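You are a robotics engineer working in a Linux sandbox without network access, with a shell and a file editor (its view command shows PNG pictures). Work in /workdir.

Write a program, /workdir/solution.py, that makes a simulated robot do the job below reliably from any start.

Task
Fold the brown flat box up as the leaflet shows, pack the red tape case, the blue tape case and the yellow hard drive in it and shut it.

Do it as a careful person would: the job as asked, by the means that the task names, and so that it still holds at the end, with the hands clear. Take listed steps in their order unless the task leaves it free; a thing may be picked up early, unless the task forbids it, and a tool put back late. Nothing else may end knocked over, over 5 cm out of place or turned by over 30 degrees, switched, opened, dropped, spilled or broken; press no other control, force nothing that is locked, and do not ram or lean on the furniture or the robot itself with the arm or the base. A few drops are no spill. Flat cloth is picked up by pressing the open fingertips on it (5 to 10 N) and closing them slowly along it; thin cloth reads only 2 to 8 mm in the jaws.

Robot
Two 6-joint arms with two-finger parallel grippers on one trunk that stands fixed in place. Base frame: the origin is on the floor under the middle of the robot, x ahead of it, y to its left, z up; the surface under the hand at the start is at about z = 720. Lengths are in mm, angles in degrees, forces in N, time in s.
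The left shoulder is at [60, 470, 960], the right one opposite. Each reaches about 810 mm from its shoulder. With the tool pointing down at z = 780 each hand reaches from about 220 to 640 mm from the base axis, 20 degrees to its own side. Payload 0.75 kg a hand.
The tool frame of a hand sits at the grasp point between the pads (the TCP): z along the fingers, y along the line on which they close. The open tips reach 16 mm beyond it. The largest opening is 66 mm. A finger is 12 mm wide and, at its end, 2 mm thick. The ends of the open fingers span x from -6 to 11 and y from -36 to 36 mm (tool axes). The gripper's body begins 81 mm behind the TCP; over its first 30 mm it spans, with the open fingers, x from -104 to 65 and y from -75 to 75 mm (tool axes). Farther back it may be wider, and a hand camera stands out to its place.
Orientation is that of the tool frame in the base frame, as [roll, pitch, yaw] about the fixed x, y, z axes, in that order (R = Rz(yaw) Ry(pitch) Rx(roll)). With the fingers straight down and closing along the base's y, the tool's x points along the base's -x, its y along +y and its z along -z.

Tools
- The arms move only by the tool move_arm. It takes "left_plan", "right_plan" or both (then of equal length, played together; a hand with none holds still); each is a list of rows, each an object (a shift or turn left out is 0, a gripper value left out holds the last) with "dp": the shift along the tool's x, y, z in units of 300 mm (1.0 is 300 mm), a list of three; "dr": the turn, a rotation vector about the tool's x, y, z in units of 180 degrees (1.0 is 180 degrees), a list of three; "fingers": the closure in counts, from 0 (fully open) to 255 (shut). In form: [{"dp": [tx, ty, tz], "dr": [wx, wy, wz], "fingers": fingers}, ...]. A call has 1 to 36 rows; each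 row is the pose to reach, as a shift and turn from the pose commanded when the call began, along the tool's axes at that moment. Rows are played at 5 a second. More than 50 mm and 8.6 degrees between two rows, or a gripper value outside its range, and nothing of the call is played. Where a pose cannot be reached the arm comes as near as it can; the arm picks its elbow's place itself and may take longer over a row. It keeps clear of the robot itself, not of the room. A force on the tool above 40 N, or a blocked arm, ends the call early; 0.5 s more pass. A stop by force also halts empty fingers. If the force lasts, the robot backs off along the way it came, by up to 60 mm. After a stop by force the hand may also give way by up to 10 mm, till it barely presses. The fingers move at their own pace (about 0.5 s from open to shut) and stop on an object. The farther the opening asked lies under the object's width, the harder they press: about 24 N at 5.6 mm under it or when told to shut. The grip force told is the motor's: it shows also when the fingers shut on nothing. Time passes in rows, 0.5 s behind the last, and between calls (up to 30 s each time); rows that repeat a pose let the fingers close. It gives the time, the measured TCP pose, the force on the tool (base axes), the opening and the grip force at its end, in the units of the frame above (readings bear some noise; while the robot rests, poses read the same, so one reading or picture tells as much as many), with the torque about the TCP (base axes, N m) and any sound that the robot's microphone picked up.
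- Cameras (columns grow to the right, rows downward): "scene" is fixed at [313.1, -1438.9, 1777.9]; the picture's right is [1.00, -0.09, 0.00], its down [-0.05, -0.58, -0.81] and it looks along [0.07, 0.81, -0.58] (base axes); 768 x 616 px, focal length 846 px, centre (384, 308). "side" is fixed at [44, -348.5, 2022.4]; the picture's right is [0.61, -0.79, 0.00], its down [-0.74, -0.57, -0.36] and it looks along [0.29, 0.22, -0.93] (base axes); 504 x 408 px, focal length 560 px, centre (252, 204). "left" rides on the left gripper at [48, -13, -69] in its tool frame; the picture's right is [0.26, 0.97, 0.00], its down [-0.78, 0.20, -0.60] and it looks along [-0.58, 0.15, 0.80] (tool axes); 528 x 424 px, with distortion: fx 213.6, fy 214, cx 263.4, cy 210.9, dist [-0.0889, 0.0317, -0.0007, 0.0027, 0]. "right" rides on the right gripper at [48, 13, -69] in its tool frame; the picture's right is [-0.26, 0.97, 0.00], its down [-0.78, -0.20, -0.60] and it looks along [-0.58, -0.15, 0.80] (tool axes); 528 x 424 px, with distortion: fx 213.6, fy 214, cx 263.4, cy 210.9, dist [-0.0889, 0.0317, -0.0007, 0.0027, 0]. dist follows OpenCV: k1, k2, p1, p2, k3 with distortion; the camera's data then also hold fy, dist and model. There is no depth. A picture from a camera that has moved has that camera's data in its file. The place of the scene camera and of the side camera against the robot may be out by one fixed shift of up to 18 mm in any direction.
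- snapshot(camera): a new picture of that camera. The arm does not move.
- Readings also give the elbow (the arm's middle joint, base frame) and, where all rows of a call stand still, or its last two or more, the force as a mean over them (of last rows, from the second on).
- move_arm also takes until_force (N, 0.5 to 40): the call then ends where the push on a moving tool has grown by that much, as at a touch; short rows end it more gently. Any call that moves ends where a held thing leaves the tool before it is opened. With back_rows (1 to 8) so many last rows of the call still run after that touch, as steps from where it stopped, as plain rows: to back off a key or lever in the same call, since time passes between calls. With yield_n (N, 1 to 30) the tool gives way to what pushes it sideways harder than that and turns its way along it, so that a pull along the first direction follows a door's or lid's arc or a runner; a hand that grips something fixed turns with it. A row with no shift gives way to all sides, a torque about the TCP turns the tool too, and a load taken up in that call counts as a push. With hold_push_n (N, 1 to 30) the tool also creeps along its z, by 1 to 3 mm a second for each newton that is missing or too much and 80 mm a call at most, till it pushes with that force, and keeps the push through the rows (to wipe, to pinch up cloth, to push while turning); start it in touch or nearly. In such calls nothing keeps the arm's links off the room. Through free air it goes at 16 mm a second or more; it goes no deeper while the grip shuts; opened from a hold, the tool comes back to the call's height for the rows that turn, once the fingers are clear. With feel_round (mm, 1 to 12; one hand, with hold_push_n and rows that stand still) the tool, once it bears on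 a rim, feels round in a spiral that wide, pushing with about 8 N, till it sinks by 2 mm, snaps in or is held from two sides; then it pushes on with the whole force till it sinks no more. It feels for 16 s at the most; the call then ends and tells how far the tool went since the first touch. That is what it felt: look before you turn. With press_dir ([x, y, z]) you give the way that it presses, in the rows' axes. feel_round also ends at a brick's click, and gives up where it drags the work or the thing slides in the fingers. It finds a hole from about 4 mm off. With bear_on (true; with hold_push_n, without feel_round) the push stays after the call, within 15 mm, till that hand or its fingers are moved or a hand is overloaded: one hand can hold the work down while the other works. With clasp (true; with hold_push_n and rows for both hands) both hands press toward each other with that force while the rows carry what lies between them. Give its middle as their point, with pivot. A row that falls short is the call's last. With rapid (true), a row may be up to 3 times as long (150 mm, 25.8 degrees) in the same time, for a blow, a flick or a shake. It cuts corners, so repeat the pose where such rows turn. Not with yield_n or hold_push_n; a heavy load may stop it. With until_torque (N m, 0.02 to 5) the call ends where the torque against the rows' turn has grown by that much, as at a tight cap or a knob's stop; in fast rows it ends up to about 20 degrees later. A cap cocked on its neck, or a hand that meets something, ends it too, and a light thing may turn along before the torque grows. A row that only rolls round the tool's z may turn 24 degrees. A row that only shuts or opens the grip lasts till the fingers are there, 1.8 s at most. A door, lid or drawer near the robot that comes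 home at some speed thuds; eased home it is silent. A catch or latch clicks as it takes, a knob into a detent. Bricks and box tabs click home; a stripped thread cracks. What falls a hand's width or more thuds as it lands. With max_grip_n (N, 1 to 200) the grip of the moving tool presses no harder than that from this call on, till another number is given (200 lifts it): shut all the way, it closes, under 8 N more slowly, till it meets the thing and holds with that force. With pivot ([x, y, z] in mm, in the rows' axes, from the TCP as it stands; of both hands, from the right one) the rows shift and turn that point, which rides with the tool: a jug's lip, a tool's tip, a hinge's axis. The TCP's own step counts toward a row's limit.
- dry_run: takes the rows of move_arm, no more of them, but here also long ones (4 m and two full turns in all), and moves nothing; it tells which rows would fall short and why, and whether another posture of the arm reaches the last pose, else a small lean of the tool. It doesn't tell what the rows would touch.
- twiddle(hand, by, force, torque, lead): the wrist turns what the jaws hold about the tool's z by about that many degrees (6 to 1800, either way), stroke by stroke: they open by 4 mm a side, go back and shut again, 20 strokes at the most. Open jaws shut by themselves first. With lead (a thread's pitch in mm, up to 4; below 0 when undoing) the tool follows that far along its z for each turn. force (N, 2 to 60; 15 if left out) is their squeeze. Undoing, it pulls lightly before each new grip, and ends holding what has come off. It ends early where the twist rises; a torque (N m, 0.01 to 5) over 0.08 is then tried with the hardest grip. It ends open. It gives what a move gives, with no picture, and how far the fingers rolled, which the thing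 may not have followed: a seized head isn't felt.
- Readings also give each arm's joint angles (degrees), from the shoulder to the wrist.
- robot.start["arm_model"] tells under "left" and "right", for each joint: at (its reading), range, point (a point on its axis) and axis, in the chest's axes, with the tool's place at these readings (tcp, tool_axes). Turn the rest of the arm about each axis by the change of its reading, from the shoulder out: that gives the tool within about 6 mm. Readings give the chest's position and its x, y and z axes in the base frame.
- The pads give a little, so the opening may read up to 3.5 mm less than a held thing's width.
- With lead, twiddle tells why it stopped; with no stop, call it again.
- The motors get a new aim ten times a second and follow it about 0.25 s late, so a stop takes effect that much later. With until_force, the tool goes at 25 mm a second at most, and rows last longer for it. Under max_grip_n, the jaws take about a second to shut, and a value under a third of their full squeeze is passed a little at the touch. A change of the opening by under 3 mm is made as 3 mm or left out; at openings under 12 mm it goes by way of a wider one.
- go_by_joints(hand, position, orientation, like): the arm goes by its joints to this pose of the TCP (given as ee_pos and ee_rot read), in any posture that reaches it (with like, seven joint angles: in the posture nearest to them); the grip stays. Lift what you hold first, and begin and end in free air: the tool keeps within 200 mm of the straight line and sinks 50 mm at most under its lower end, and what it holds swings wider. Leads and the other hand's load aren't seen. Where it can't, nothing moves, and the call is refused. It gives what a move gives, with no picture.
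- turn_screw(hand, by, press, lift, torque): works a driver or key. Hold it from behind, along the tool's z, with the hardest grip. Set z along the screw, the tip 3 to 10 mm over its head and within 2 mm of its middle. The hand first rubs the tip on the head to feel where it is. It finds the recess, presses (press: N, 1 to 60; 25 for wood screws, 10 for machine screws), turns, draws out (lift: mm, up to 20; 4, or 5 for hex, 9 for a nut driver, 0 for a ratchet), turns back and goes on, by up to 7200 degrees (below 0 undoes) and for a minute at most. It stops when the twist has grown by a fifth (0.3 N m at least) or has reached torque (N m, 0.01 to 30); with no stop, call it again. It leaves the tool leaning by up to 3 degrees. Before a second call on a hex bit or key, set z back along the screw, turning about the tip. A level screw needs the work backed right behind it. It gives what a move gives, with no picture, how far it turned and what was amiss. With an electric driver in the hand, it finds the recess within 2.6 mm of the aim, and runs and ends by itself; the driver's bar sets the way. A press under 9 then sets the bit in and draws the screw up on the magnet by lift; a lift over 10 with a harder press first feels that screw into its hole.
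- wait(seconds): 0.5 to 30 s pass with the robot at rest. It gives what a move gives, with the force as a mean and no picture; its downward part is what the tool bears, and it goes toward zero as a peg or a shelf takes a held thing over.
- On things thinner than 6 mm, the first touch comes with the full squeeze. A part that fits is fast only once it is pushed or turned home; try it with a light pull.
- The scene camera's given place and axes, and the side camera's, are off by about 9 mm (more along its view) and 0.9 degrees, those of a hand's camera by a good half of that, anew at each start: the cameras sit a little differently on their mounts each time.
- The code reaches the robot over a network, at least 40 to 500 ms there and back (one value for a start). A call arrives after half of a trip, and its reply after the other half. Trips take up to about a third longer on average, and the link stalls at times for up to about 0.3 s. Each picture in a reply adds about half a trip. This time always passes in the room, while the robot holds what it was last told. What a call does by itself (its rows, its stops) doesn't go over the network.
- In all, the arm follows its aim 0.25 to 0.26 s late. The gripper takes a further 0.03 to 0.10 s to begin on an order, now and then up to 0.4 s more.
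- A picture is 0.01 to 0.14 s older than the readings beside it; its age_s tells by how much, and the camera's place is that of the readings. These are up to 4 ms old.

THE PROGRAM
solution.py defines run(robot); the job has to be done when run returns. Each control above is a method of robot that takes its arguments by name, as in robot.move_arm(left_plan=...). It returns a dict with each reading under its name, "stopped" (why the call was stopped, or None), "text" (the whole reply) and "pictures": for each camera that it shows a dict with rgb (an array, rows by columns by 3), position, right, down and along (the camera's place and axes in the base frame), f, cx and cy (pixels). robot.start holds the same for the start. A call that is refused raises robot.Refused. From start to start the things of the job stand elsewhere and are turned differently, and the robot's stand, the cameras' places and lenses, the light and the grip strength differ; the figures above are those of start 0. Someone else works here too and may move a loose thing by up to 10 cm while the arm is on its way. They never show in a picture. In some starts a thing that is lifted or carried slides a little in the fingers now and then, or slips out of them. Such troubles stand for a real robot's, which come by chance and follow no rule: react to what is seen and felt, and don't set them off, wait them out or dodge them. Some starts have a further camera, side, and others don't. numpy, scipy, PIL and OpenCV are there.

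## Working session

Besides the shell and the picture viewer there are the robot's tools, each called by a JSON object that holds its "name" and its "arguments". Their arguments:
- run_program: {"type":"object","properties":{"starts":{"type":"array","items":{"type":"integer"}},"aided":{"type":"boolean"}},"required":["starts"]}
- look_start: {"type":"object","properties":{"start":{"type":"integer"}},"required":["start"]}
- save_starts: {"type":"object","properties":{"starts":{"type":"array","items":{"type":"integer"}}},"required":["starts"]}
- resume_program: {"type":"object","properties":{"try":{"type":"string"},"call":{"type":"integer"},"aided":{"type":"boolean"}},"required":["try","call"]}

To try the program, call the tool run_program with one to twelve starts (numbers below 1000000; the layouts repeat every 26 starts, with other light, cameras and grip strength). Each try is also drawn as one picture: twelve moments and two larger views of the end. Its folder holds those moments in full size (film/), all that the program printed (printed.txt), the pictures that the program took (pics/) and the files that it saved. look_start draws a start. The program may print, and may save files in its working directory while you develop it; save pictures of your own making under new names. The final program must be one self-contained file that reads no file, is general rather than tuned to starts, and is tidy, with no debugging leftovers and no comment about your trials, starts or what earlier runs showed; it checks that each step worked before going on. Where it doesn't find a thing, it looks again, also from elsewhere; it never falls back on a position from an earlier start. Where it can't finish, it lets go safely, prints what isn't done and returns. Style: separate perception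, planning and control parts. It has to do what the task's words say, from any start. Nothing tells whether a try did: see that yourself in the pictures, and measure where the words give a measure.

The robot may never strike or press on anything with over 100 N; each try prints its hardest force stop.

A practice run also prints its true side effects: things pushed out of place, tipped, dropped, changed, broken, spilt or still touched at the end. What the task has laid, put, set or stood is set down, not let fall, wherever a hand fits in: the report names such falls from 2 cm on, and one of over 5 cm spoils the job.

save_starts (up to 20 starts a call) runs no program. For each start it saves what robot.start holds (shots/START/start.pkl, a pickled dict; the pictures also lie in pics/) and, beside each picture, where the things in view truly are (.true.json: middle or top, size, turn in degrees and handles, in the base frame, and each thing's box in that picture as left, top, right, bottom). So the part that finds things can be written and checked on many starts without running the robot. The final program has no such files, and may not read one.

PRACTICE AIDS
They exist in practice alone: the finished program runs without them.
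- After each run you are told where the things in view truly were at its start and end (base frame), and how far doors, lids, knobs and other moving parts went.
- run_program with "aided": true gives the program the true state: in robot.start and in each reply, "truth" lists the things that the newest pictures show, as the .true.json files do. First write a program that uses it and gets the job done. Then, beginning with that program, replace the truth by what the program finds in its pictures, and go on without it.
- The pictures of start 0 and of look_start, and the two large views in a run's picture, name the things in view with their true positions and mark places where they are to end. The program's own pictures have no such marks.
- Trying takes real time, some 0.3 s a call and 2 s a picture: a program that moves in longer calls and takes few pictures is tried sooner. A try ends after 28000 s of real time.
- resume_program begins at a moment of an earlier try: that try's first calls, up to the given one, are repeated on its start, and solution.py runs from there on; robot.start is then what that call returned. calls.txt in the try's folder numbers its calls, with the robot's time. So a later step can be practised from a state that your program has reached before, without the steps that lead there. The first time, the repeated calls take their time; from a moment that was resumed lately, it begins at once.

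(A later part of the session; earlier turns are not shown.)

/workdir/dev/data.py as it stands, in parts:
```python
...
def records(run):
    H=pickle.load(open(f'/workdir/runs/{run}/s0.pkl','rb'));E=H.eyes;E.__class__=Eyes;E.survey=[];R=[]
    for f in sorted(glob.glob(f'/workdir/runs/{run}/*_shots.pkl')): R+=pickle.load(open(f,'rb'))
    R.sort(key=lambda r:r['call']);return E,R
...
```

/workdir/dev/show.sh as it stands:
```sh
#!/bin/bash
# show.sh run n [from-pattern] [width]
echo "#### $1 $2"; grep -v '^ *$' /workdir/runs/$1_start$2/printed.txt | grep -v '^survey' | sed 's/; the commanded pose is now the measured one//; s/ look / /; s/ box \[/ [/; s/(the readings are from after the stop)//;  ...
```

```bash
cd /workdir; dev/show.sh 071 40 . 170 | head -70
```

```text
#### 071 40
revived B332,-169,142 fr=23 to=60 rs=78 rfe=70 rbe=79 ls=82 lfe=74 lbe=76
10 r4 [-1 28 16] F[1 2 2] g0/26 
11 r4 [-1 30 6] F[0 -6 14] g0/26 
17 l4 [0 -131 30][0 -76 66] F[5 -1 2] g66/0 o[-1 30 6]F[0 -5 16] 
18 l1 [-2 -131 32][-2 -76 69] F[-3 1 -3] g66/0 o[-1 30 6]F[0 -5 17] 
19 l1 [1 -133 29][1 -78 65] F[-5 2 -3] g66/0 o[-1 30 6]F[0 -4 17] 
20 l1 [0 -135 33][-1 -80 69] F[-6 1 -4] g66/0 o[-1 30 6]F[0 -3 17] 
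21 l11 [-1 -85 24][-1 -44 76] F[0 -8 4] g66/1 o[-1 30 6]F[1 -1 21] fr=76 rs=76 rfe=85 ls=79 lfe=86
22 l1 [-2 -85 21][-3 -44 73] F[8 -13 6] g66/1 o[-1 30 6]F[-1 2 22] 
23 l1 [-3 -83 20][-4 -42 72] F[9 -14 7] g66/0 o[-1 30 6]F[-1 2 22] fr=80 rfe=90
24 l1 [-3 -83 20][-4 -41 71] F[13 -17 8] g66/0 o[-1 30 6]F[-2 4 26] B331,-171,141 
25 l1 [-3 -83 20][-5 -41 71] F[16 -20 9] g66/0 o[-1 30 6]F[-2 6 28] lfe=89
26 l4 [-2 -88 15][-4 -51 43] F[-4 -10 0] g46/9 o[-1 30 6]F[-3 6 28] B331,-173,140 fr=52 to=107 in=5 rs=90 ls=90
27 l1 [-3 -87 16][-4 -50 44] F[6 -16 2] g46/11 o[-1 30 6]F[-4 7 26] fr=55 rfe=88
28 l6 [-3 -83 18][-5 -40 25] F[0 -11 4] g44/32 o[-1 30 6]F[-2 6 28] fr=73 to=90 in=20 lfe=142
29 l11 [-2 -86 17][-3 -43 18] F[-2 4 18] g43/29 o[-1 30 6]F[0 1 19] B328,-170,142 
30 l1 [-3 -86 17][-3 -43 18] F[9 -2 18] g43/29 o[-1 30 6]F[1 1 19] 
31 l1 [-3 -87 17][-3 -44 17] F[15 -2 20] g43/29 o[-1 30 6]F[0 1 19] 
32 l1 [-3 -88 16][-3 -45 16] F[10 4 25] g43/29 o[-1 30 6]F[1 0 20] 
33 l8 [-3 -91 14][-2 -48 19] F[-8 15 1] g43/28 o[-1 30 6]F[1 -4 14] fr=64 to=92 lfe=88
34 l3 [-4 -93 15][-3 -52 13] F[14 -6 14] g40/27 o[-1 30 6]F[1 0 17] fr=66 to=67 in=53
35 l3 [-4 -98 15][-4 -50 13] F[-1 0 0] g48/0 o[-1 30 6]F[1 0 19] fr=60 to=74 in=30
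36 l10 [-4 -101 9][-5 -64 8] F[9 -7 21] g36/28 o[-1 30 6]F[-1 1 21] fr=52 to=66 in=46
37 l1 [-4 -100 9][-5 -64 8] F[18 -14 21] g36/29 o[-1 30 6]F[-1 4 24] 
38 l1 [-5 -100 8][-6 -64 8] F[21 -19 24] g36/28 o[-1 30 5]F[-1 8 27] 
39 l1 [-5 -100 9][-6 -63 9] F[17 -21 22] g36/28 o[-1 30 5]F[-2 9 29] 
40 l7 [-4 -102 6][-5 -67 10] F[-11 10 0] g36/27 o[-1 30 6]F[1 -1 18] fr=44
41 l3 [-4 -102 10][-5 -67 8] F[11 -9 13] g35/30 o[-1 30 6]F[1 2 20] fr=52 to=59 in=53
42 l3 [-6 -105 11][-6 -63 8] F[8 -7 11] g42/0 o[-1 30 6]F[0 2 20] to=80 in=33
43 l11 [-3 -99 9][-4 -62 8] F[5 -5 19] g36/31 o[-1 30 6]F[0 1 19] fr=55 to=64 in=46
44 l1 [-3 -99 8][-4 -62 8] F[7 -8 9] g36/31 o[-1 30 6]F[0 3 23] 
45 l1 [-3 -98 9][-4 -62 9] F[9 -11 9] g36/32 o[-1 30 6]F[0 4 26] 
46 l1 [-3 -92 13][-4 -55 13] F[2 -8 8] g36/31 o[-1 30 5]F[1 5 27] fr=66 to=53
47 l7 [-3 -102 5][-3 -66 9] F[-11 11 -4] g36/28 o[-1 29 6]F[2 -1 19] fr=45 to=62 in=51
48 l3 [-3 -101 10][-4 -67 8] F[14 -9 12] g35/31 o[-1 30 5]F[0 2 22] fr=53 to=58 in=55
49 l3 [-5 -104 11][-5 -62 9] F[4 -4 6] g42/0 o[-1 30 6]F[0 2 22] to=79 in=34
50 l10 [-4 -98 8][-5 -61 8] F[0 -1 17] g37/31 o[-1 30 6]F[1 0 18] fr=56 to=64 in=48
51 l1 [-4 -98 8][-5 -61 8] F[9 -9 15] g37/31 o[-1 30 6]F[0 3 21] 
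52 l1 [-4 -98 8][-5 -61 8] F[14 -16 16] g37/32 o[-2 30 5]F[0 4 22] 
53 l1 [-4 -97 9][-5 -60 9] F[12 -15 16] g37/31 o[-1 30 5]F[-1 6 26] 
54 l7 [-4 -101 6][-4 -64 10] F[-10 11 0] g36/29 o[-1 30 6]F[1 0 20] fr=47 to=61 in=54
55 l3 [-4 -100 10][-5 -64 8] F[12 -9 13] g36/26 o[-1 30 5]F[1 1 19] fr=55 to=58
56 l3 [-6 -103 11][-6 -60 8] F[8 -6 11] g43/0 o[-1 30 5]F[0 1 20] fr=52 to=78 in=35
TEXT 57 stopped in row 7 (left hand): the arm was blocked
57 l7 [-3 -103 10][-4 -71 9] F[0 0 0] g32/12 o[-1 29 7]F[0 0 2] B323,-164,145 to=60 in=44
lock the front wall: stopped in row 7 (left hand): the arm was blocked
60 l1 [-4 -104 10][-4 -72 9] F[-1 0 1] g32/11 o[-2 29 6]F[6 -3 17] fr=49 to=63
61 l3 [-4 -114 11][-4 -64 9] F[-1 0 0] g50/0 o[-2 29 6]F[5 -2 18] to=71 in=34
63 r2 [-7 25 8] F[1 1 -2] g0/25 B324,-166,144 fr=42 in=30
64 r3 [-13 18 9][0 30 9] F[0 0 -2] g18/0 
72 t913 *fr=45 *to=101 rs=87 rfe=86 lfe=74(87)   [ 320. -167.  144.]
79 r4 [-112 -1 33][-87 -1 34] F[-1 -1 1] g25/0 
80 r2 [-112 0 24][-87 0 25] F[-1 1 1] g25/0 
81 r3 [-101 -1 24] F[0 -1 5] g2/34 B322,-165,145 lfe=85
82 r1 [-101 0 26] F[1 3 0] g2/33 B322,-149,145 
83 r2 [-90 -2 26][-115 -2 25] F[1 4 2] g25/0 
89 t939 lfe=86   
95 r4 [-2 27 12] F[1 2 2] g0/25 
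96 r4 [-2 28 3] F[0 -5 17] g0/26 
103 l4 [2 -127 39][1 -76 80] F[4 -3 2] g66/0 o[-2 28 3]F[1 -6 19] 
104 l1 [0 -127 39][0 -75 80] F[-6 1 -3] g66/0 o[-2 28 3]F[1 -4 19] 
105 l1 [2 -129 39][2 -77 80] F[-6 3 -3] g66/0 o[-2 28 3]F[0 -4 19] 
106 l1 [3 -128 41][3 -77 82] F[0 1 -3] g66/0 o[-2 28 3]F[-1 -4 20] 
107 l11 [3 -82 22][3 -41 74] F[-1 -6 3] g66/1 o[-2 28 3]F[1 -3 22] fr=85 ls=87 lfe=89
108 l4 [5 -82 16][4 -47 43] F[1 -5 1] g44/1 o[-2 28 3]F[1 -2 22] fr=81 to=81
109 l6 [8 -78 13][8 -41 19] F[5 -4 4] g38/1 o[-2 28 3]F[0 -3 22] fr=88 to=96 in=41 ls=90
110 l7 [8 -77 7][8 -51 7] F[6 1 15] g26/9 o[-2 28 3]F[0 -4 20] in=59
111 l1 [8 -77 7][8 -51 7] F[20 -5 18] g26/10 o[-2 28 3]F[-1 -1 19] 
112 l1 [8 -78 8][8 -53 7] F[16 -3 0] g25/7 o[-2 27 3]F[-2 -3 21] B323,-151,144 
```

```bash
cd /workdir/dev; export OMP_NUM_THREADS=1 OPENBLAS_NUM_THREADS=1; cat > t24.py <<'E'
from data import *
for run in ['061_start%d'%n for n in (0,13,22,9)]+['069_start%d'%n for n in (28,39,40,45,50,51)]:
    E,R=records(run);R=[r for r in R if r['kind']=='study'];last=lambda f:[r for r in R if f(r['arg'])][-1]['angles'];first=lambda f:[r for r in R if f(r['arg'])][0]['angles']
    st=[last(lambda a:a==('left side',)),last(lambda a:a==('left back ear',)),last(lambda a:a==('left front ear',)),last(lambda a:a==('top',)),first(lambda a:a==('front','top'))]
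    print(run[1:3],run[9:].rjust(2),' | '.join('%s '%n[0]+' '.join('%.0f'%s[n+' side'] for s in st)+' ear '+' '.join('%.0f'%s[n+' front ear'] for s in st[2:])+' b %.0f'%st[2][n+' back ear'] for n in ('right','left')))
E
python3 t24.py; sed -n 1,200p ../src/55_choice.py
```

```text
61  0 r 91 90 88 89 81 ear 72 72 72 b 77 | l 94 92 88 92 80 ear 71 71 71 b 75
61 13 r 91 88 83 85 78 ear 70 70 70 b 75 | l 94 86 86 86 82 ear 74 74 74 b 76
61 22 r 94 90 88 89 79 ear 70 70 70 b 76 | l 87 89 76 77 76 ear 69 69 69 b 73
61  9 r 91 90 90 90 80 ear 71 71 71 b 62 | l 95 90 89 86 81 ear 74 74 74 b 68
69 28 r 91 88 84 86 80 ear 72 72 72 b 76 | l 95 89 87 88 80 ear 72 72 72 b 70
69 39 r 91 90 83 86 80 ear 72 72 72 b 76 | l 93 90 89 90 79 ear 70 70 70 b 75
69 40 r 94 90 82 85 78 ear 70 70 70 b 80 | l 93 90 84 85 82 ear 74 74 74 b 76
69 45 r 88 90 81 83 77 ear 69 69 69 b 73 | l 94 90 85 87 80 ear 71 71 71 b 75
69 50 r 93 90 88 89 80 ear 72 72 72 b 77 | l 94 90 89 92 81 ear 73 73 73 b 76
69 51 r 94 90 86 86 80 ear 72 72 72 b 79 | l 95 90 85 85 82 ear 74 74 74 b 78
# ======================================================================================================
# Planning: choosing among motions, finding a place for the box, routes through the air
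# ======================================================================================================

COMFORT = 15.0      # more room than this is no better
AMPLE = 12.0        # and for more than this the box is not moved any farther
SCANT = -4.0        # as a last resort the margins are cut by so much
PARK = {side: pose([300, -400 * MIRROR[side], 1000], DOWN) for side in SIDES}


def joint_ways(side, poses):
    """The joint angles along each of some rows of tool poses. The wrist keeps its posture along a row."""
    ways = solve_joints(side, poses)
    ways = np.where(np.abs(ways[:, :1, 3:4]) > 100, flipped(ways), ways)
    return ways[:, :1] + np.cumsum(wrap(np.diff(ways, axis=1, prepend=ways[:, :1])), 1)


def joint_room(ways):
    """For each way, the margin to the joints' ends, to a stretched elbow and to a straight wrist."""
    ends = np.minimum(ways - JOINT_RANGE[:, 0], JOINT_RANGE[:, 1] - ways).min((1, 2))
    swing = np.abs(np.diff(ways[..., 3], axis=1)).max(1, initial=0)
    rooms = np.min([2 * (ends - 4.5), ways[..., 2].min(1) - 30, np.abs(ways[..., 4]).min(1) - 11, 95 - swing], 0)
    return np.nan_to_num(rooms, nan=-50.0)


def air_room(shape, scene, item=None):
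    """The margin of an arm to the robot's stand and to the things beside the box, but for an item that it takes."""
    points, fingers = np.vstack(shape), len(shape.fingers)
    radii = LINK_RADIUS * (np.arange(len(points)) >= fingers + len(shape.palm))
    rooms = [(block.distance(points) - radii)[fingers if item and name in ("board", "clutter") else 0:].min() - 6
             for name, block in scene.obstacles().items() if name != item]
    return min([(STAND.distance(points) - radii).min() - 15, *rooms])


class Choice(NamedTuple):
    """A plan with the box in a certain place."""
    plan: Plan
    room: float         # the least margin to any limit
    joints: np.ndarray
    shape: ArmShape

    @property
    def score(self):
        return min(self.room, COMFORT) - self.plan.cost


class Options:
    """Plans to choose from. What does not depend on the box's place is worked out once."""

    def __init__(self, plans, scene):
        self.plans, self.panels = list(plans), replace(scene, box=np.eye(4)).panel_blocks
        longest = max(len(plan.keys) for plan in self.plans)
        self.poses = np.array([[key.pose for key in (plan.keys + plan.keys[-1:] * longest)[:longest]] for plan in self.plans])
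        self.sides, self.costs = (np.array(column) for column in zip(*((plan.side, plan.cost) for plan in self.plans)))
        self.skin = functools.cache(self.skin)

    def skin(self, index):
        """Along a plan, in the box's frame: the fingers, the palm, the fingertips that press down, and the margin
        to the table and the panels."""
        plan = self.plans[index]
        fingers, palm = hand_skin(plan.side, self.poses[index, :len(plan.keys)], [key.gap for key in plan.keys])
        tips = np.array([apply(key.pose, TIP + [0, key.at, 0]) for key in plan.keys])
        gaps = [block.distance(np.vstack([fingers, palm])).min() for block in self.panels(plan.avoid)]
        return fingers, palm, tips[tips[:, 2] < 8], min(4 * (palm[:, 2].min() - 3.5), 3 * (min(gaps, default=99) - 6))

    def ranked(self, scene, needed=0.0, item=None):
        """The choices that leave at least the needed room, the best first."""
        ways = np.zeros((*self.poses.shape[:2], 6))
        for side in set(self.sides):
            ways[self.sides == side] = joint_ways(side, scene.box @ self.poses[self.sides == side])
        rooms = joint_room(ways)
        queue = sorted((self.costs[index] - min(rooms[index], COMFORT), index, None) for index in np.flatnonzero(rooms >= needed))
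        while queue:
            _, index, choice = heapq.heappop(queue)
            if choice:
                yield choice
            elif self.skin(index)[-1] >= needed:
                (fingers, palm, feet, room), plan = self.skin(index), self.plans[index]
                way = ways[index, :len(plan.keys)]
                shape = ArmShape(apply(scene.box, fingers), apply(scene.box, palm), link_points(plan.side, way))
                footing = apply(scene.box, feet)[:, 0].min(initial=np.inf) - scene.edge - 10
                choice = Choice(plan, min(room, rooms[index], footing, air_room(shape, scene, item)), way, shape)
                if choice.room >= needed:
                    heapq.heappush(queue, (-choice.score, index, choice))


class Step(NamedTuple):
    """The plans for the working hand and, if one is needed, for the hand that holds the box meanwhile.

    For taking an item, 'work' is a function that makes the plans from the scene.
    """
    work: object
    hold: list = ()
    item: str = None

    def plans(self, scene):
        return self.work(scene) if callable(self.work) else self.work


class Pick(NamedTuple):
    work: Choice
    hold: Choice        # None in a step for one hand
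    room: float


class Chooser:
    """Picks the plans for a step, wherever the box may be put."""

    def __init__(self, step, scene):
        self.step, self.works, self.hand_gaps = step, Options(step.plans(scene), scene), {}
        self.holds = {side: Options(plans, scene) for side in SIDES if (plans := [plan for plan in step.hold if plan.side == side])}

    def pick(self, scene, needed=0.0):
        """The best work and hold that leave at least the needed room; None if there are none."""
        works = Options(self.step.plans(scene), scene) if callable(self.step.work) else self.works
        holds, best, best_score = {side: options.ranked(scene, needed) for side, options in self.holds.items()}, None, -np.inf
        for work in itertools.islice(works.ranked(scene, needed, self.step.item), 10):
            other = OTHER[work.plan.side]
            if not holds:
                return Pick(work, None, work.room)
            if work.score <= best_score:
                break
            holds[other], these = itertools.tee(holds.get(other, ()))
            for hold in these:
                if hold.score - work.plan.cost <= best_score:
                    break
                cost, room = work.plan.cost + hold.plan.cost, min(work.room, hold.room, COMFORT, self.hand_gap(work, hold) - 22)
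                if room >= max(needed, best_score + cost):
                    room = min(room, work.shape.links_distance(hold.shape) - 18)
                if room >= needed and room - cost > best_score:
                    best, best_score = Pick(work, hold, room), room - cost
        return best

    def hand_gap(self, work, hold):
        pair = id(work.plan), id(hold.plan)
        if pair not in self.hand_gaps:
            self.hand_gaps[pair] = least_distance(work.shape.hand, hold.shape.hand)
        return self.hand_gaps[pair]


def box_room(scene, places):
    """The margins of the box, were it at these places, to the table's edge and to the things round it."""
    poses = panel_poses(scene.angles)
    rim = np.vstack([apply(poses[name], np.column_stack([points, np.zeros(len(points))]))
                     for name, panel in PANELS.items()
                     for points in [np.linspace(panel.outline, np.roll(panel.outline, -1, 0), 5)[1:].reshape(-1, 2)]])
    points = np.array([apply(lying(place), np.vstack([[0, 200, 0], rim])) for place in places])
    supported = np.minimum(points[:, 0, 0], places[:, 0] - 55) - scene.edge
    return np.min([supported] + [block.distance(points).min(1) for block in (STAND, *scene.obstacles().values())], 0)


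def ways_for_box(scene, turning):
    """The ways along which the box can be slid, each a list of places, with its cost; the cheapest comes first."""
    here, pitch = place_of(scene.box), np.array([15.0, 15.0, 8.0])
    cells = grid(range(-16, 15), range(-12, 24), range(-9, 10) if turning else [0])
    places = here + cells * pitch
    wanted = (places[:, 0] < 530) & (places[:, 0] > 270) & (np.abs(wrap(places[:, 2] - 180)) < 48)
    room = box_room(scene, np.vstack([here, places[wanted]]))
    free = set(map(tuple, cells[wanted][room[1:] > min(room[0] - 2, 11)]))
    steps = [(step, np.linalg.norm(step * pitch * [1, 1, 2]) / 30) for step in grid(*[(-1, 0, 1)] * 3)]
    queue = [(0.0, [(0.0, 0.0, 0.0)])]
    free.discard(queue[0][1][0])
    while queue:
        cost, way = heapq.heappop(queue)
        if cost:
            yield [here + np.multiply(cell, pitch) for cell in way[1:]], cost
        for step, length in steps:
            if (cell := tuple(way[-1] + step)) in free:
                free.remove(cell)
                heapq.heappush(queue, (cost + length, way + [cell]))


def route(side, start, goal, gap, scene, other, item=None):
    """Joint angles to pass on the way from start to goal, keeping clear of all things; the last is the goal."""
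    panels = scene.panel_blocks(PANELS)

    def room_at(way):
        shape = ArmShape.at(side, way, gap)
        return min(air_room(shape, scene, item), shape.distance_to_arm(other) - 15, shape.hand[:, 2].min() - TABLE - 12,
                   min(block.distance(shape.hand).min() for block in panels) - 8)

    def room_along(way):
        legs = [np.linspace(a, b, int(np.abs((b - a) / [3, 3, 3, 8, 8, 12]).max()) + 3)[1:-1]
                for a, b in zip([start] + way, way)]
        return room_at([*np.vstack(legs), *way[:-1]])

    def lifted(q, height):
        over = joints_for(side, raised(tool_pose(side, q), height), q)
        return q - [0, height / 8, 0, 0, 0, 0] if over is None or joint_room(over[None, None]) < -5 else over

    ways = [[goal]]
    for height in (60, 140):
        ways += [[lifted(start, height), goal], [lifted(goal, height), goal],
                 [lifted(start, height), lifted(goal, height), goal]]
    ways.append([lifted(start, 100), joints_for(side, PARK[side]), lifted(goal, 100), goal])
    enough, rated = min(room_at([start, goal]), 10.0) - 3, []
    for way in ways:
        rated.append((room_along(way), way))
        if rated[-1][0] >= enough:
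            return way
```

```bash
cd /workdir/dev; sed -n 200,290p ../src/55_choice.py; cat dry.py
```

```text
            return way
    room, way = max(rated, key=lambda pair: pair[0])
    if room < min(enough, -5):
        raise Mishap(f"no free way for the {side} hand")
    return way


def room_for(scene, steps):
    """A rating of places for the box: the room that they leave these steps, or None if that is less than needed."""
    choosers = [Chooser(step, scene) for step in steps]

    def room_at(place, needed):
        there, room = replace(scene, box=lying(place)), AMPLE
        for chooser in choosers:
            if not (pick := chooser.pick(there, needed)):
                return None
            room = min(room, pick.room)
        return room

    return room_at


def room_beside(scene, block):
    """A rating of places for the box by how far they keep it from a block."""
    def room_at(place, needed):
        room = box_room(replace(scene, bystanders={"": block}, items={}), place[None])[0] - 8
        return min(room, AMPLE) if room >= needed else None

    return room_at


def better_place(scene, room_at, handles, turning, least=0.0):
    """The way to a place that a rating gives more room, and the choice of a hand that can slide the box there."""
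    held = [choice.plan for choice in Options(handles, scene).ranked(scene)]

    def handle_for(way):
        moves = [inv(scene.box) @ lying(place) for place in way[::-3][::-1]]
        def carried(plan):
            keys = plan.keys + [plan.keys[-1].moved(move) for move in moves] + [plan.keys[0].moved(moves[-1])]
            return plan._replace(keys=keys, avoid=())
        return next(Options(map(carried, held[:40]), scene).ranked(scene), None)

    here = room_at(place_of(scene.box), least)
    best, (best_score, farthest) = None, (-np.inf, np.inf) if here is None else (here + 2, 4.0)
    for way, cost in ways_for_box(scene, turning) if held else ():
        if AMPLE - cost <= best_score or cost > farthest:
            break
        room = room_at(way[-1], max(best_score + cost, least + 0.5))
        if room is not None and (handle := handle_for(way)):
            best, best_score, farthest = (way, handle), room - cost, min(farthest, cost + 2.5)
    return best


def nearer_place(scene, name):
    """The shift that brings an item nearest to a shoulder, on the same support and clear of the other things."""
    block, board = item_block(name, scene.items[name]), scene.bystanders.get("board")
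    support = "board" if name in scene.on_board() else None
    others = [other for key, other in scene.obstacles().items() if key not in (name, support)] + scene.panel_blocks(PANELS)
    core = block._replace(half=block.half * [0.5, 0.5, 0]).corners - UP * (block.half[2] + 3)

    def free(shift):
        return ((board.distance(core + shift) < 0).all() if support else (core + shift)[:, 0].min() > scene.edge) and all(
            other.distance(block.corners + shift).min() > 14 for other in others)

    def reach(shift):
        return min(np.linalg.norm(block.pose[:3, 3] + shift - SHOULDER[side]) for side in SIDES)

    shifts = [length * np.array([*heading(way), 0]) for way in range(0, 360, 15) for length in (25, 45, 65)]
    return min(filter(free, shifts), key=reach, default=None)


def board_shifts(scene):
    """Shifts of the work board away from the box's front that keep it on the table and clear of all else."""
    board = scene.bystanders["board"]
    top = apply(board.pose, grid(*[np.linspace(-1, 1, 7)] * 2, [1]) * board.half)
    for bearing in (90, 70, 110):
        way = np.array([*heading(bearing), 0])
        shift = way * min(np.abs(way @ board.pose[:3, :3]) @ board.half - 25, 85)
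        rooms = [other.distance(top + shift).min() for other in scene.bystanders.values() if other is not board]
        if min(*rooms, board.pose[0, 3] + shift[0] - scene.edge - 50) > 12:
            yield shift


def middle_of(scene, names):
    """The middle of some panels, in the box's frame."""
    return apply(inv(scene.box), np.mean([block.pose[:3, 3] for block in scene.panel_blocks(names or ["floor"])], 0))


def view_plans(scene, target, creases, shunned):
    """Looks at a point of the box. The cheap ones show how some creases are bent, and keep away from some points."""
    poses = panel_poses(scene.angles)
"""kinematic dry run of the whole job on the 26 layouts"""
from pv import *
import os,multiprocessing as mp,io,contextlib
def scene_of(n):
    f='/workdir/shots/%d/scene.pkl'%n
    if not os.path.exists(f):
        E=start_eyes(n);E.find_blank();T=layout(n);b=T['brown flat box'];B=lying([*b['centre'][:2],b['yaw']])
        D=B@inv(E.scene.box);cam=E.calibration.camera;E.calibration.camera=lambda k,q:D@cam(k,q);E.scene.box=B
        L=E.scene.bystanders['leaflet'];E.survey=[s for s in E.survey if s.name!='left'];E.map_table();S=E.scene;S.bystanders['leaflet']=L._replace(pose=D@L.pose)
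        C=S.bystanders['clutter'];w=T.get('small work board') or T['blue tape case'];W=Block(lying([*w['centre'][:2],w['yaw']],726),np.array([71,131,6.]))
        ij=np.indices(C.room.shape).transpose(1,2,0)*C.PITCH+C.corner;P=np.dstack([ij,np.full(C.room.shape,726)])
        taken=(W.distance(P)<0)|((C.room==0)&(apply(inv(B),P)[...,1]>250)&(P[...,0]>330))
        S.bystanders['clutter']=Clutter(C.corner,cv2.distanceTransform(1-taken.astype('u1'),cv2.DIST_L2,5)*C.PITCH)
        for k in ITEM_SIZES:
            if k in T: S.items[k]=lying([*T[k]['centre'][:2],T[k]['yaw']],732)
        pickle.dump(S,open(f,'wb'))
    S=pickle.load(open(f,'rb'));S.worked=set();S.fast=set();S.edge={2:246,5:251,19:243,17:243,18:250,21:212,25:243,15:200,20:200,6:201}.get(n,195)
    w=layout(n)['small work board'];C=S.bystanders['clutter'];ij=np.indices(C.room.shape).transpose(1,2,0)*C.PITCH+C.corner
    S.bystanders['clutter']=Clutter(C.corner,cv2.distanceTransform(1-((C.room==0)&(ij[...,1]<-200)).astype('u1'),cv2.DIST_L2,5)*C.PITCH)
    S.bystanders['board']=Block(lying([*w['centre'][:2],w['yaw']],726),np.array([74,134,6.]));return S
class Ideal:
    class Refused(Exception): pass
    def __init__(s,n):
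        s.q={k:joints_for(k,PARK[k]) for k in SIDES};s.cmd={k:PARK[k] for k in SIDES};s.gap={k:66. for k in SIDES};s.t=0;s.start=s.reply();s.thing=lambda:0
    def reply(s):
        r={'stopped':None,'text':'','t':s.t}
        for k in SIDES:
            q=s.q[k]+droop(k,s.q[k])[0];T=tool_pose(k,q);r.update({k+'_ee_pos':T[:3,3],k+'_ee_rot':Rotation.from_matrix(T[:3,:3]).as_euler('xyz',degrees=True),k+'_joint angles':np.insert(q,2,0),k+'_contact_force':[0,0,0],k+'_finger_gap':s.gap[k]})
        return r
    def move_arm(s,left_plan=None,right_plan=None,**kw):
        for k,rows in (('left',left_plan),('right',right_plan)):
            T0=s.cmd[k]
            for r in rows or ():
                s.cmd[k]=T0@pose(np.array(r['dp'])*300,from_rotvec(np.array(r['dr'])*180));q=joints_for(k,s.cmd[k],s.q[k])
                if q is None or (q<JOINT_RANGE[:,0]-1).any() or (q>JOINT_RANGE[:,1]+1.5).any(): print('  command out of range',k,q)
                else: s.q[k]=q
                s.gap[k]=66*(1-r['fingers']/255)
                if s.gap[k]<1:
                    f=sys._getframe()
                    while f:
                        if f.f_code.co_name=='lift_flat_flap': s.gap[k]=f.f_locals['length']+5
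                        if f.f_code.co_name=='bring' and 'way' in f.f_locals: s.gap[k]=ITEM_SIZES[f.f_locals['name']][1]
                        f=f.f_back
        s.t+=.2*len(left_plan or right_plan)+.8;r=s.reply();r['text']='heard: click, click';return r
    def go_by_joints(s,hand,position,orientation,like):
        s.q[hand]=np.delete(like,2);s.cmd[hand]=tool_pose(hand,s.q[hand]);s.t+=2.5;return s.reply()
    def wait(s,seconds): s.t+=seconds;return s.reply()
class Blind:
    def __init__(s,scene): s.scene=scene
    def views_of(s,p): return []
    def check_box(s,v): return True
    def study_box(s,v,touched,wide=False):
        A=s.scene.angles
        for n in touched:
            if A[n]>80 and n.endswith(('side','wing')): A[n]=94
            if n=='top' and 55<A[n]<80: A[n]=70
            if n=='back' and 25<A[n]<60: A[n]=28
            if n=='front' and len(touched)==3: A.update(LOCKED)
            if n.endswith('side') and A[n]>80: A.update({e:-40. for e in EARS if PANELS[e].parent==n})
        return True
    def place_item(s,name,v):
        S=s.scene;p=apply(inv(S.box),S.items[name][:3,3])
        if (np.abs(p[:2])<[100,75]).all():
            if name not in S.packed: S.packed.append(name)
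            elif 'tape' in name: S.items[name]=S.box@lying([60*np.sign(p[0]),3,90],3)
        return True
class Told(Hands):
    def draw_board(s,goal): print(' BOARD',goal[:2].round(),end='');super().draw_board(goal)
    def prepare(s,*a):
        r=super().prepare(*a);p=s.pick(a[0],SCANT)
        if p and p.room<0: print(' room%.0f'%p.room,end='')
        return r
    def slide_box(s,side,key,way,press):
        print(' %s>%d,%d,%d'%(side[0],*way[-1][:2],way[-1][2]%360),end='');super().slide_box(side,key,way,press)
def dry(n,first=1,last=9,S=None,verbose=False):
    out=io.StringIO();t=time.time()
    with contextlib.redirect_stdout(sys.stdout if verbose else out):
        S=S or scene_of(n);R=Ideal(n);hands=Told(Rig(R),Blind(S),S);ok=True
        for what,step in list(job(hands).items())[first:last]:
            print('\n '+what.split()[-1],end=':')
            try: step()
            except (Stuck,Mishap) as e: print('STOP',e);ok=False;pickle.dump(S,open('/tmp/stop%d.pkl'%n,'wb'));break
            except Exception: traceback.print_exc(file=sys.stdout);ok=False;break
    lines=[l for l in out.getvalue().split('\n') if l.strip() and not l.endswith(':')]
    return '%2d %s sim %.0f cpu %.0f'%(n,'ok' if ok else 'FAIL',R.t,time.time()-t)+'|'.join(dict.fromkeys(lines))[:900]
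if __name__=='__main__':
    for o in mp.Pool(2).imap(dry,[int(a) for a in sys.argv[1:]] or range(26)): print(o,flush=True)
```

```bash
cd /workdir; wc -l src/*.py; ls dev; cat solution.py
```

```text
    32 src/00_head.py
   141 src/10_geometry.py
   148 src/20_arms.py
   166 src/30_box.py
   170 src/40_views.py
   321 src/42_shapes.py
   228 src/45_eyes.py
   461 src/50_motions.py
   312 src/55_choice.py
   222 src/60_control.py
   307 src/70_hands.py
   343 src/80_fold.py
   112 src/85_pack.py
    21 src/90_run.py
  2984 total
__pycache__
box.py
build.py
calib.py
cam.py
cl.sh
clear.py
ctl.py
data.py
dry.py
e1.py
e2.py
e3.py
e4.py
e5.py
e6.py
ed.py
emu.py
exp.py
f1.py
f2.py
f3.py
f4.py
f5.py
f6.py
fit0.pkl
fit0.py
fit1.py
fit2.py
fit3.py
fit4.py
fit5.py
g1.py
g2.py
g3.py
g4.py
g5.py
h1.py
harness.py
kin.py
last.sh
layouts.py
lr.sh
m1.py
m2.py
m3.py
mont.py
mp_.py
p0.py
p1.py
pv.py
see.py
show.sh
skills.py
sol.py
t.py
t1.py
t10.py
t11.py
t12.py
t13.py
t14.py
t15.py
t16.py
t17.py
t18.py
t19.py
t2.py
t20.py
t21.py
t22.py
t23.py
t24.py
t3.py
t4.py
t5.py
t6.py
t7.py
t8.py
t9.py
t_find.py
t_leaf.py
t_ortho.py
t_sag.py
t_vary.py
topv.py
v1.py
v2.py
v3.py
why.py
x1.py
import sys; sys.path.insert(0,'/workdir/dev')
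from harness import *
@guard
def run(robot):
    hands=revive(robot,'069_start40','s2');rig=hands.rig;F=Folder(hands);S=hands.scene
    S.angles.update(front=25.,top=63.,inner=0.);rig.verbose=70;rig.other=True
    F.close_front()
```

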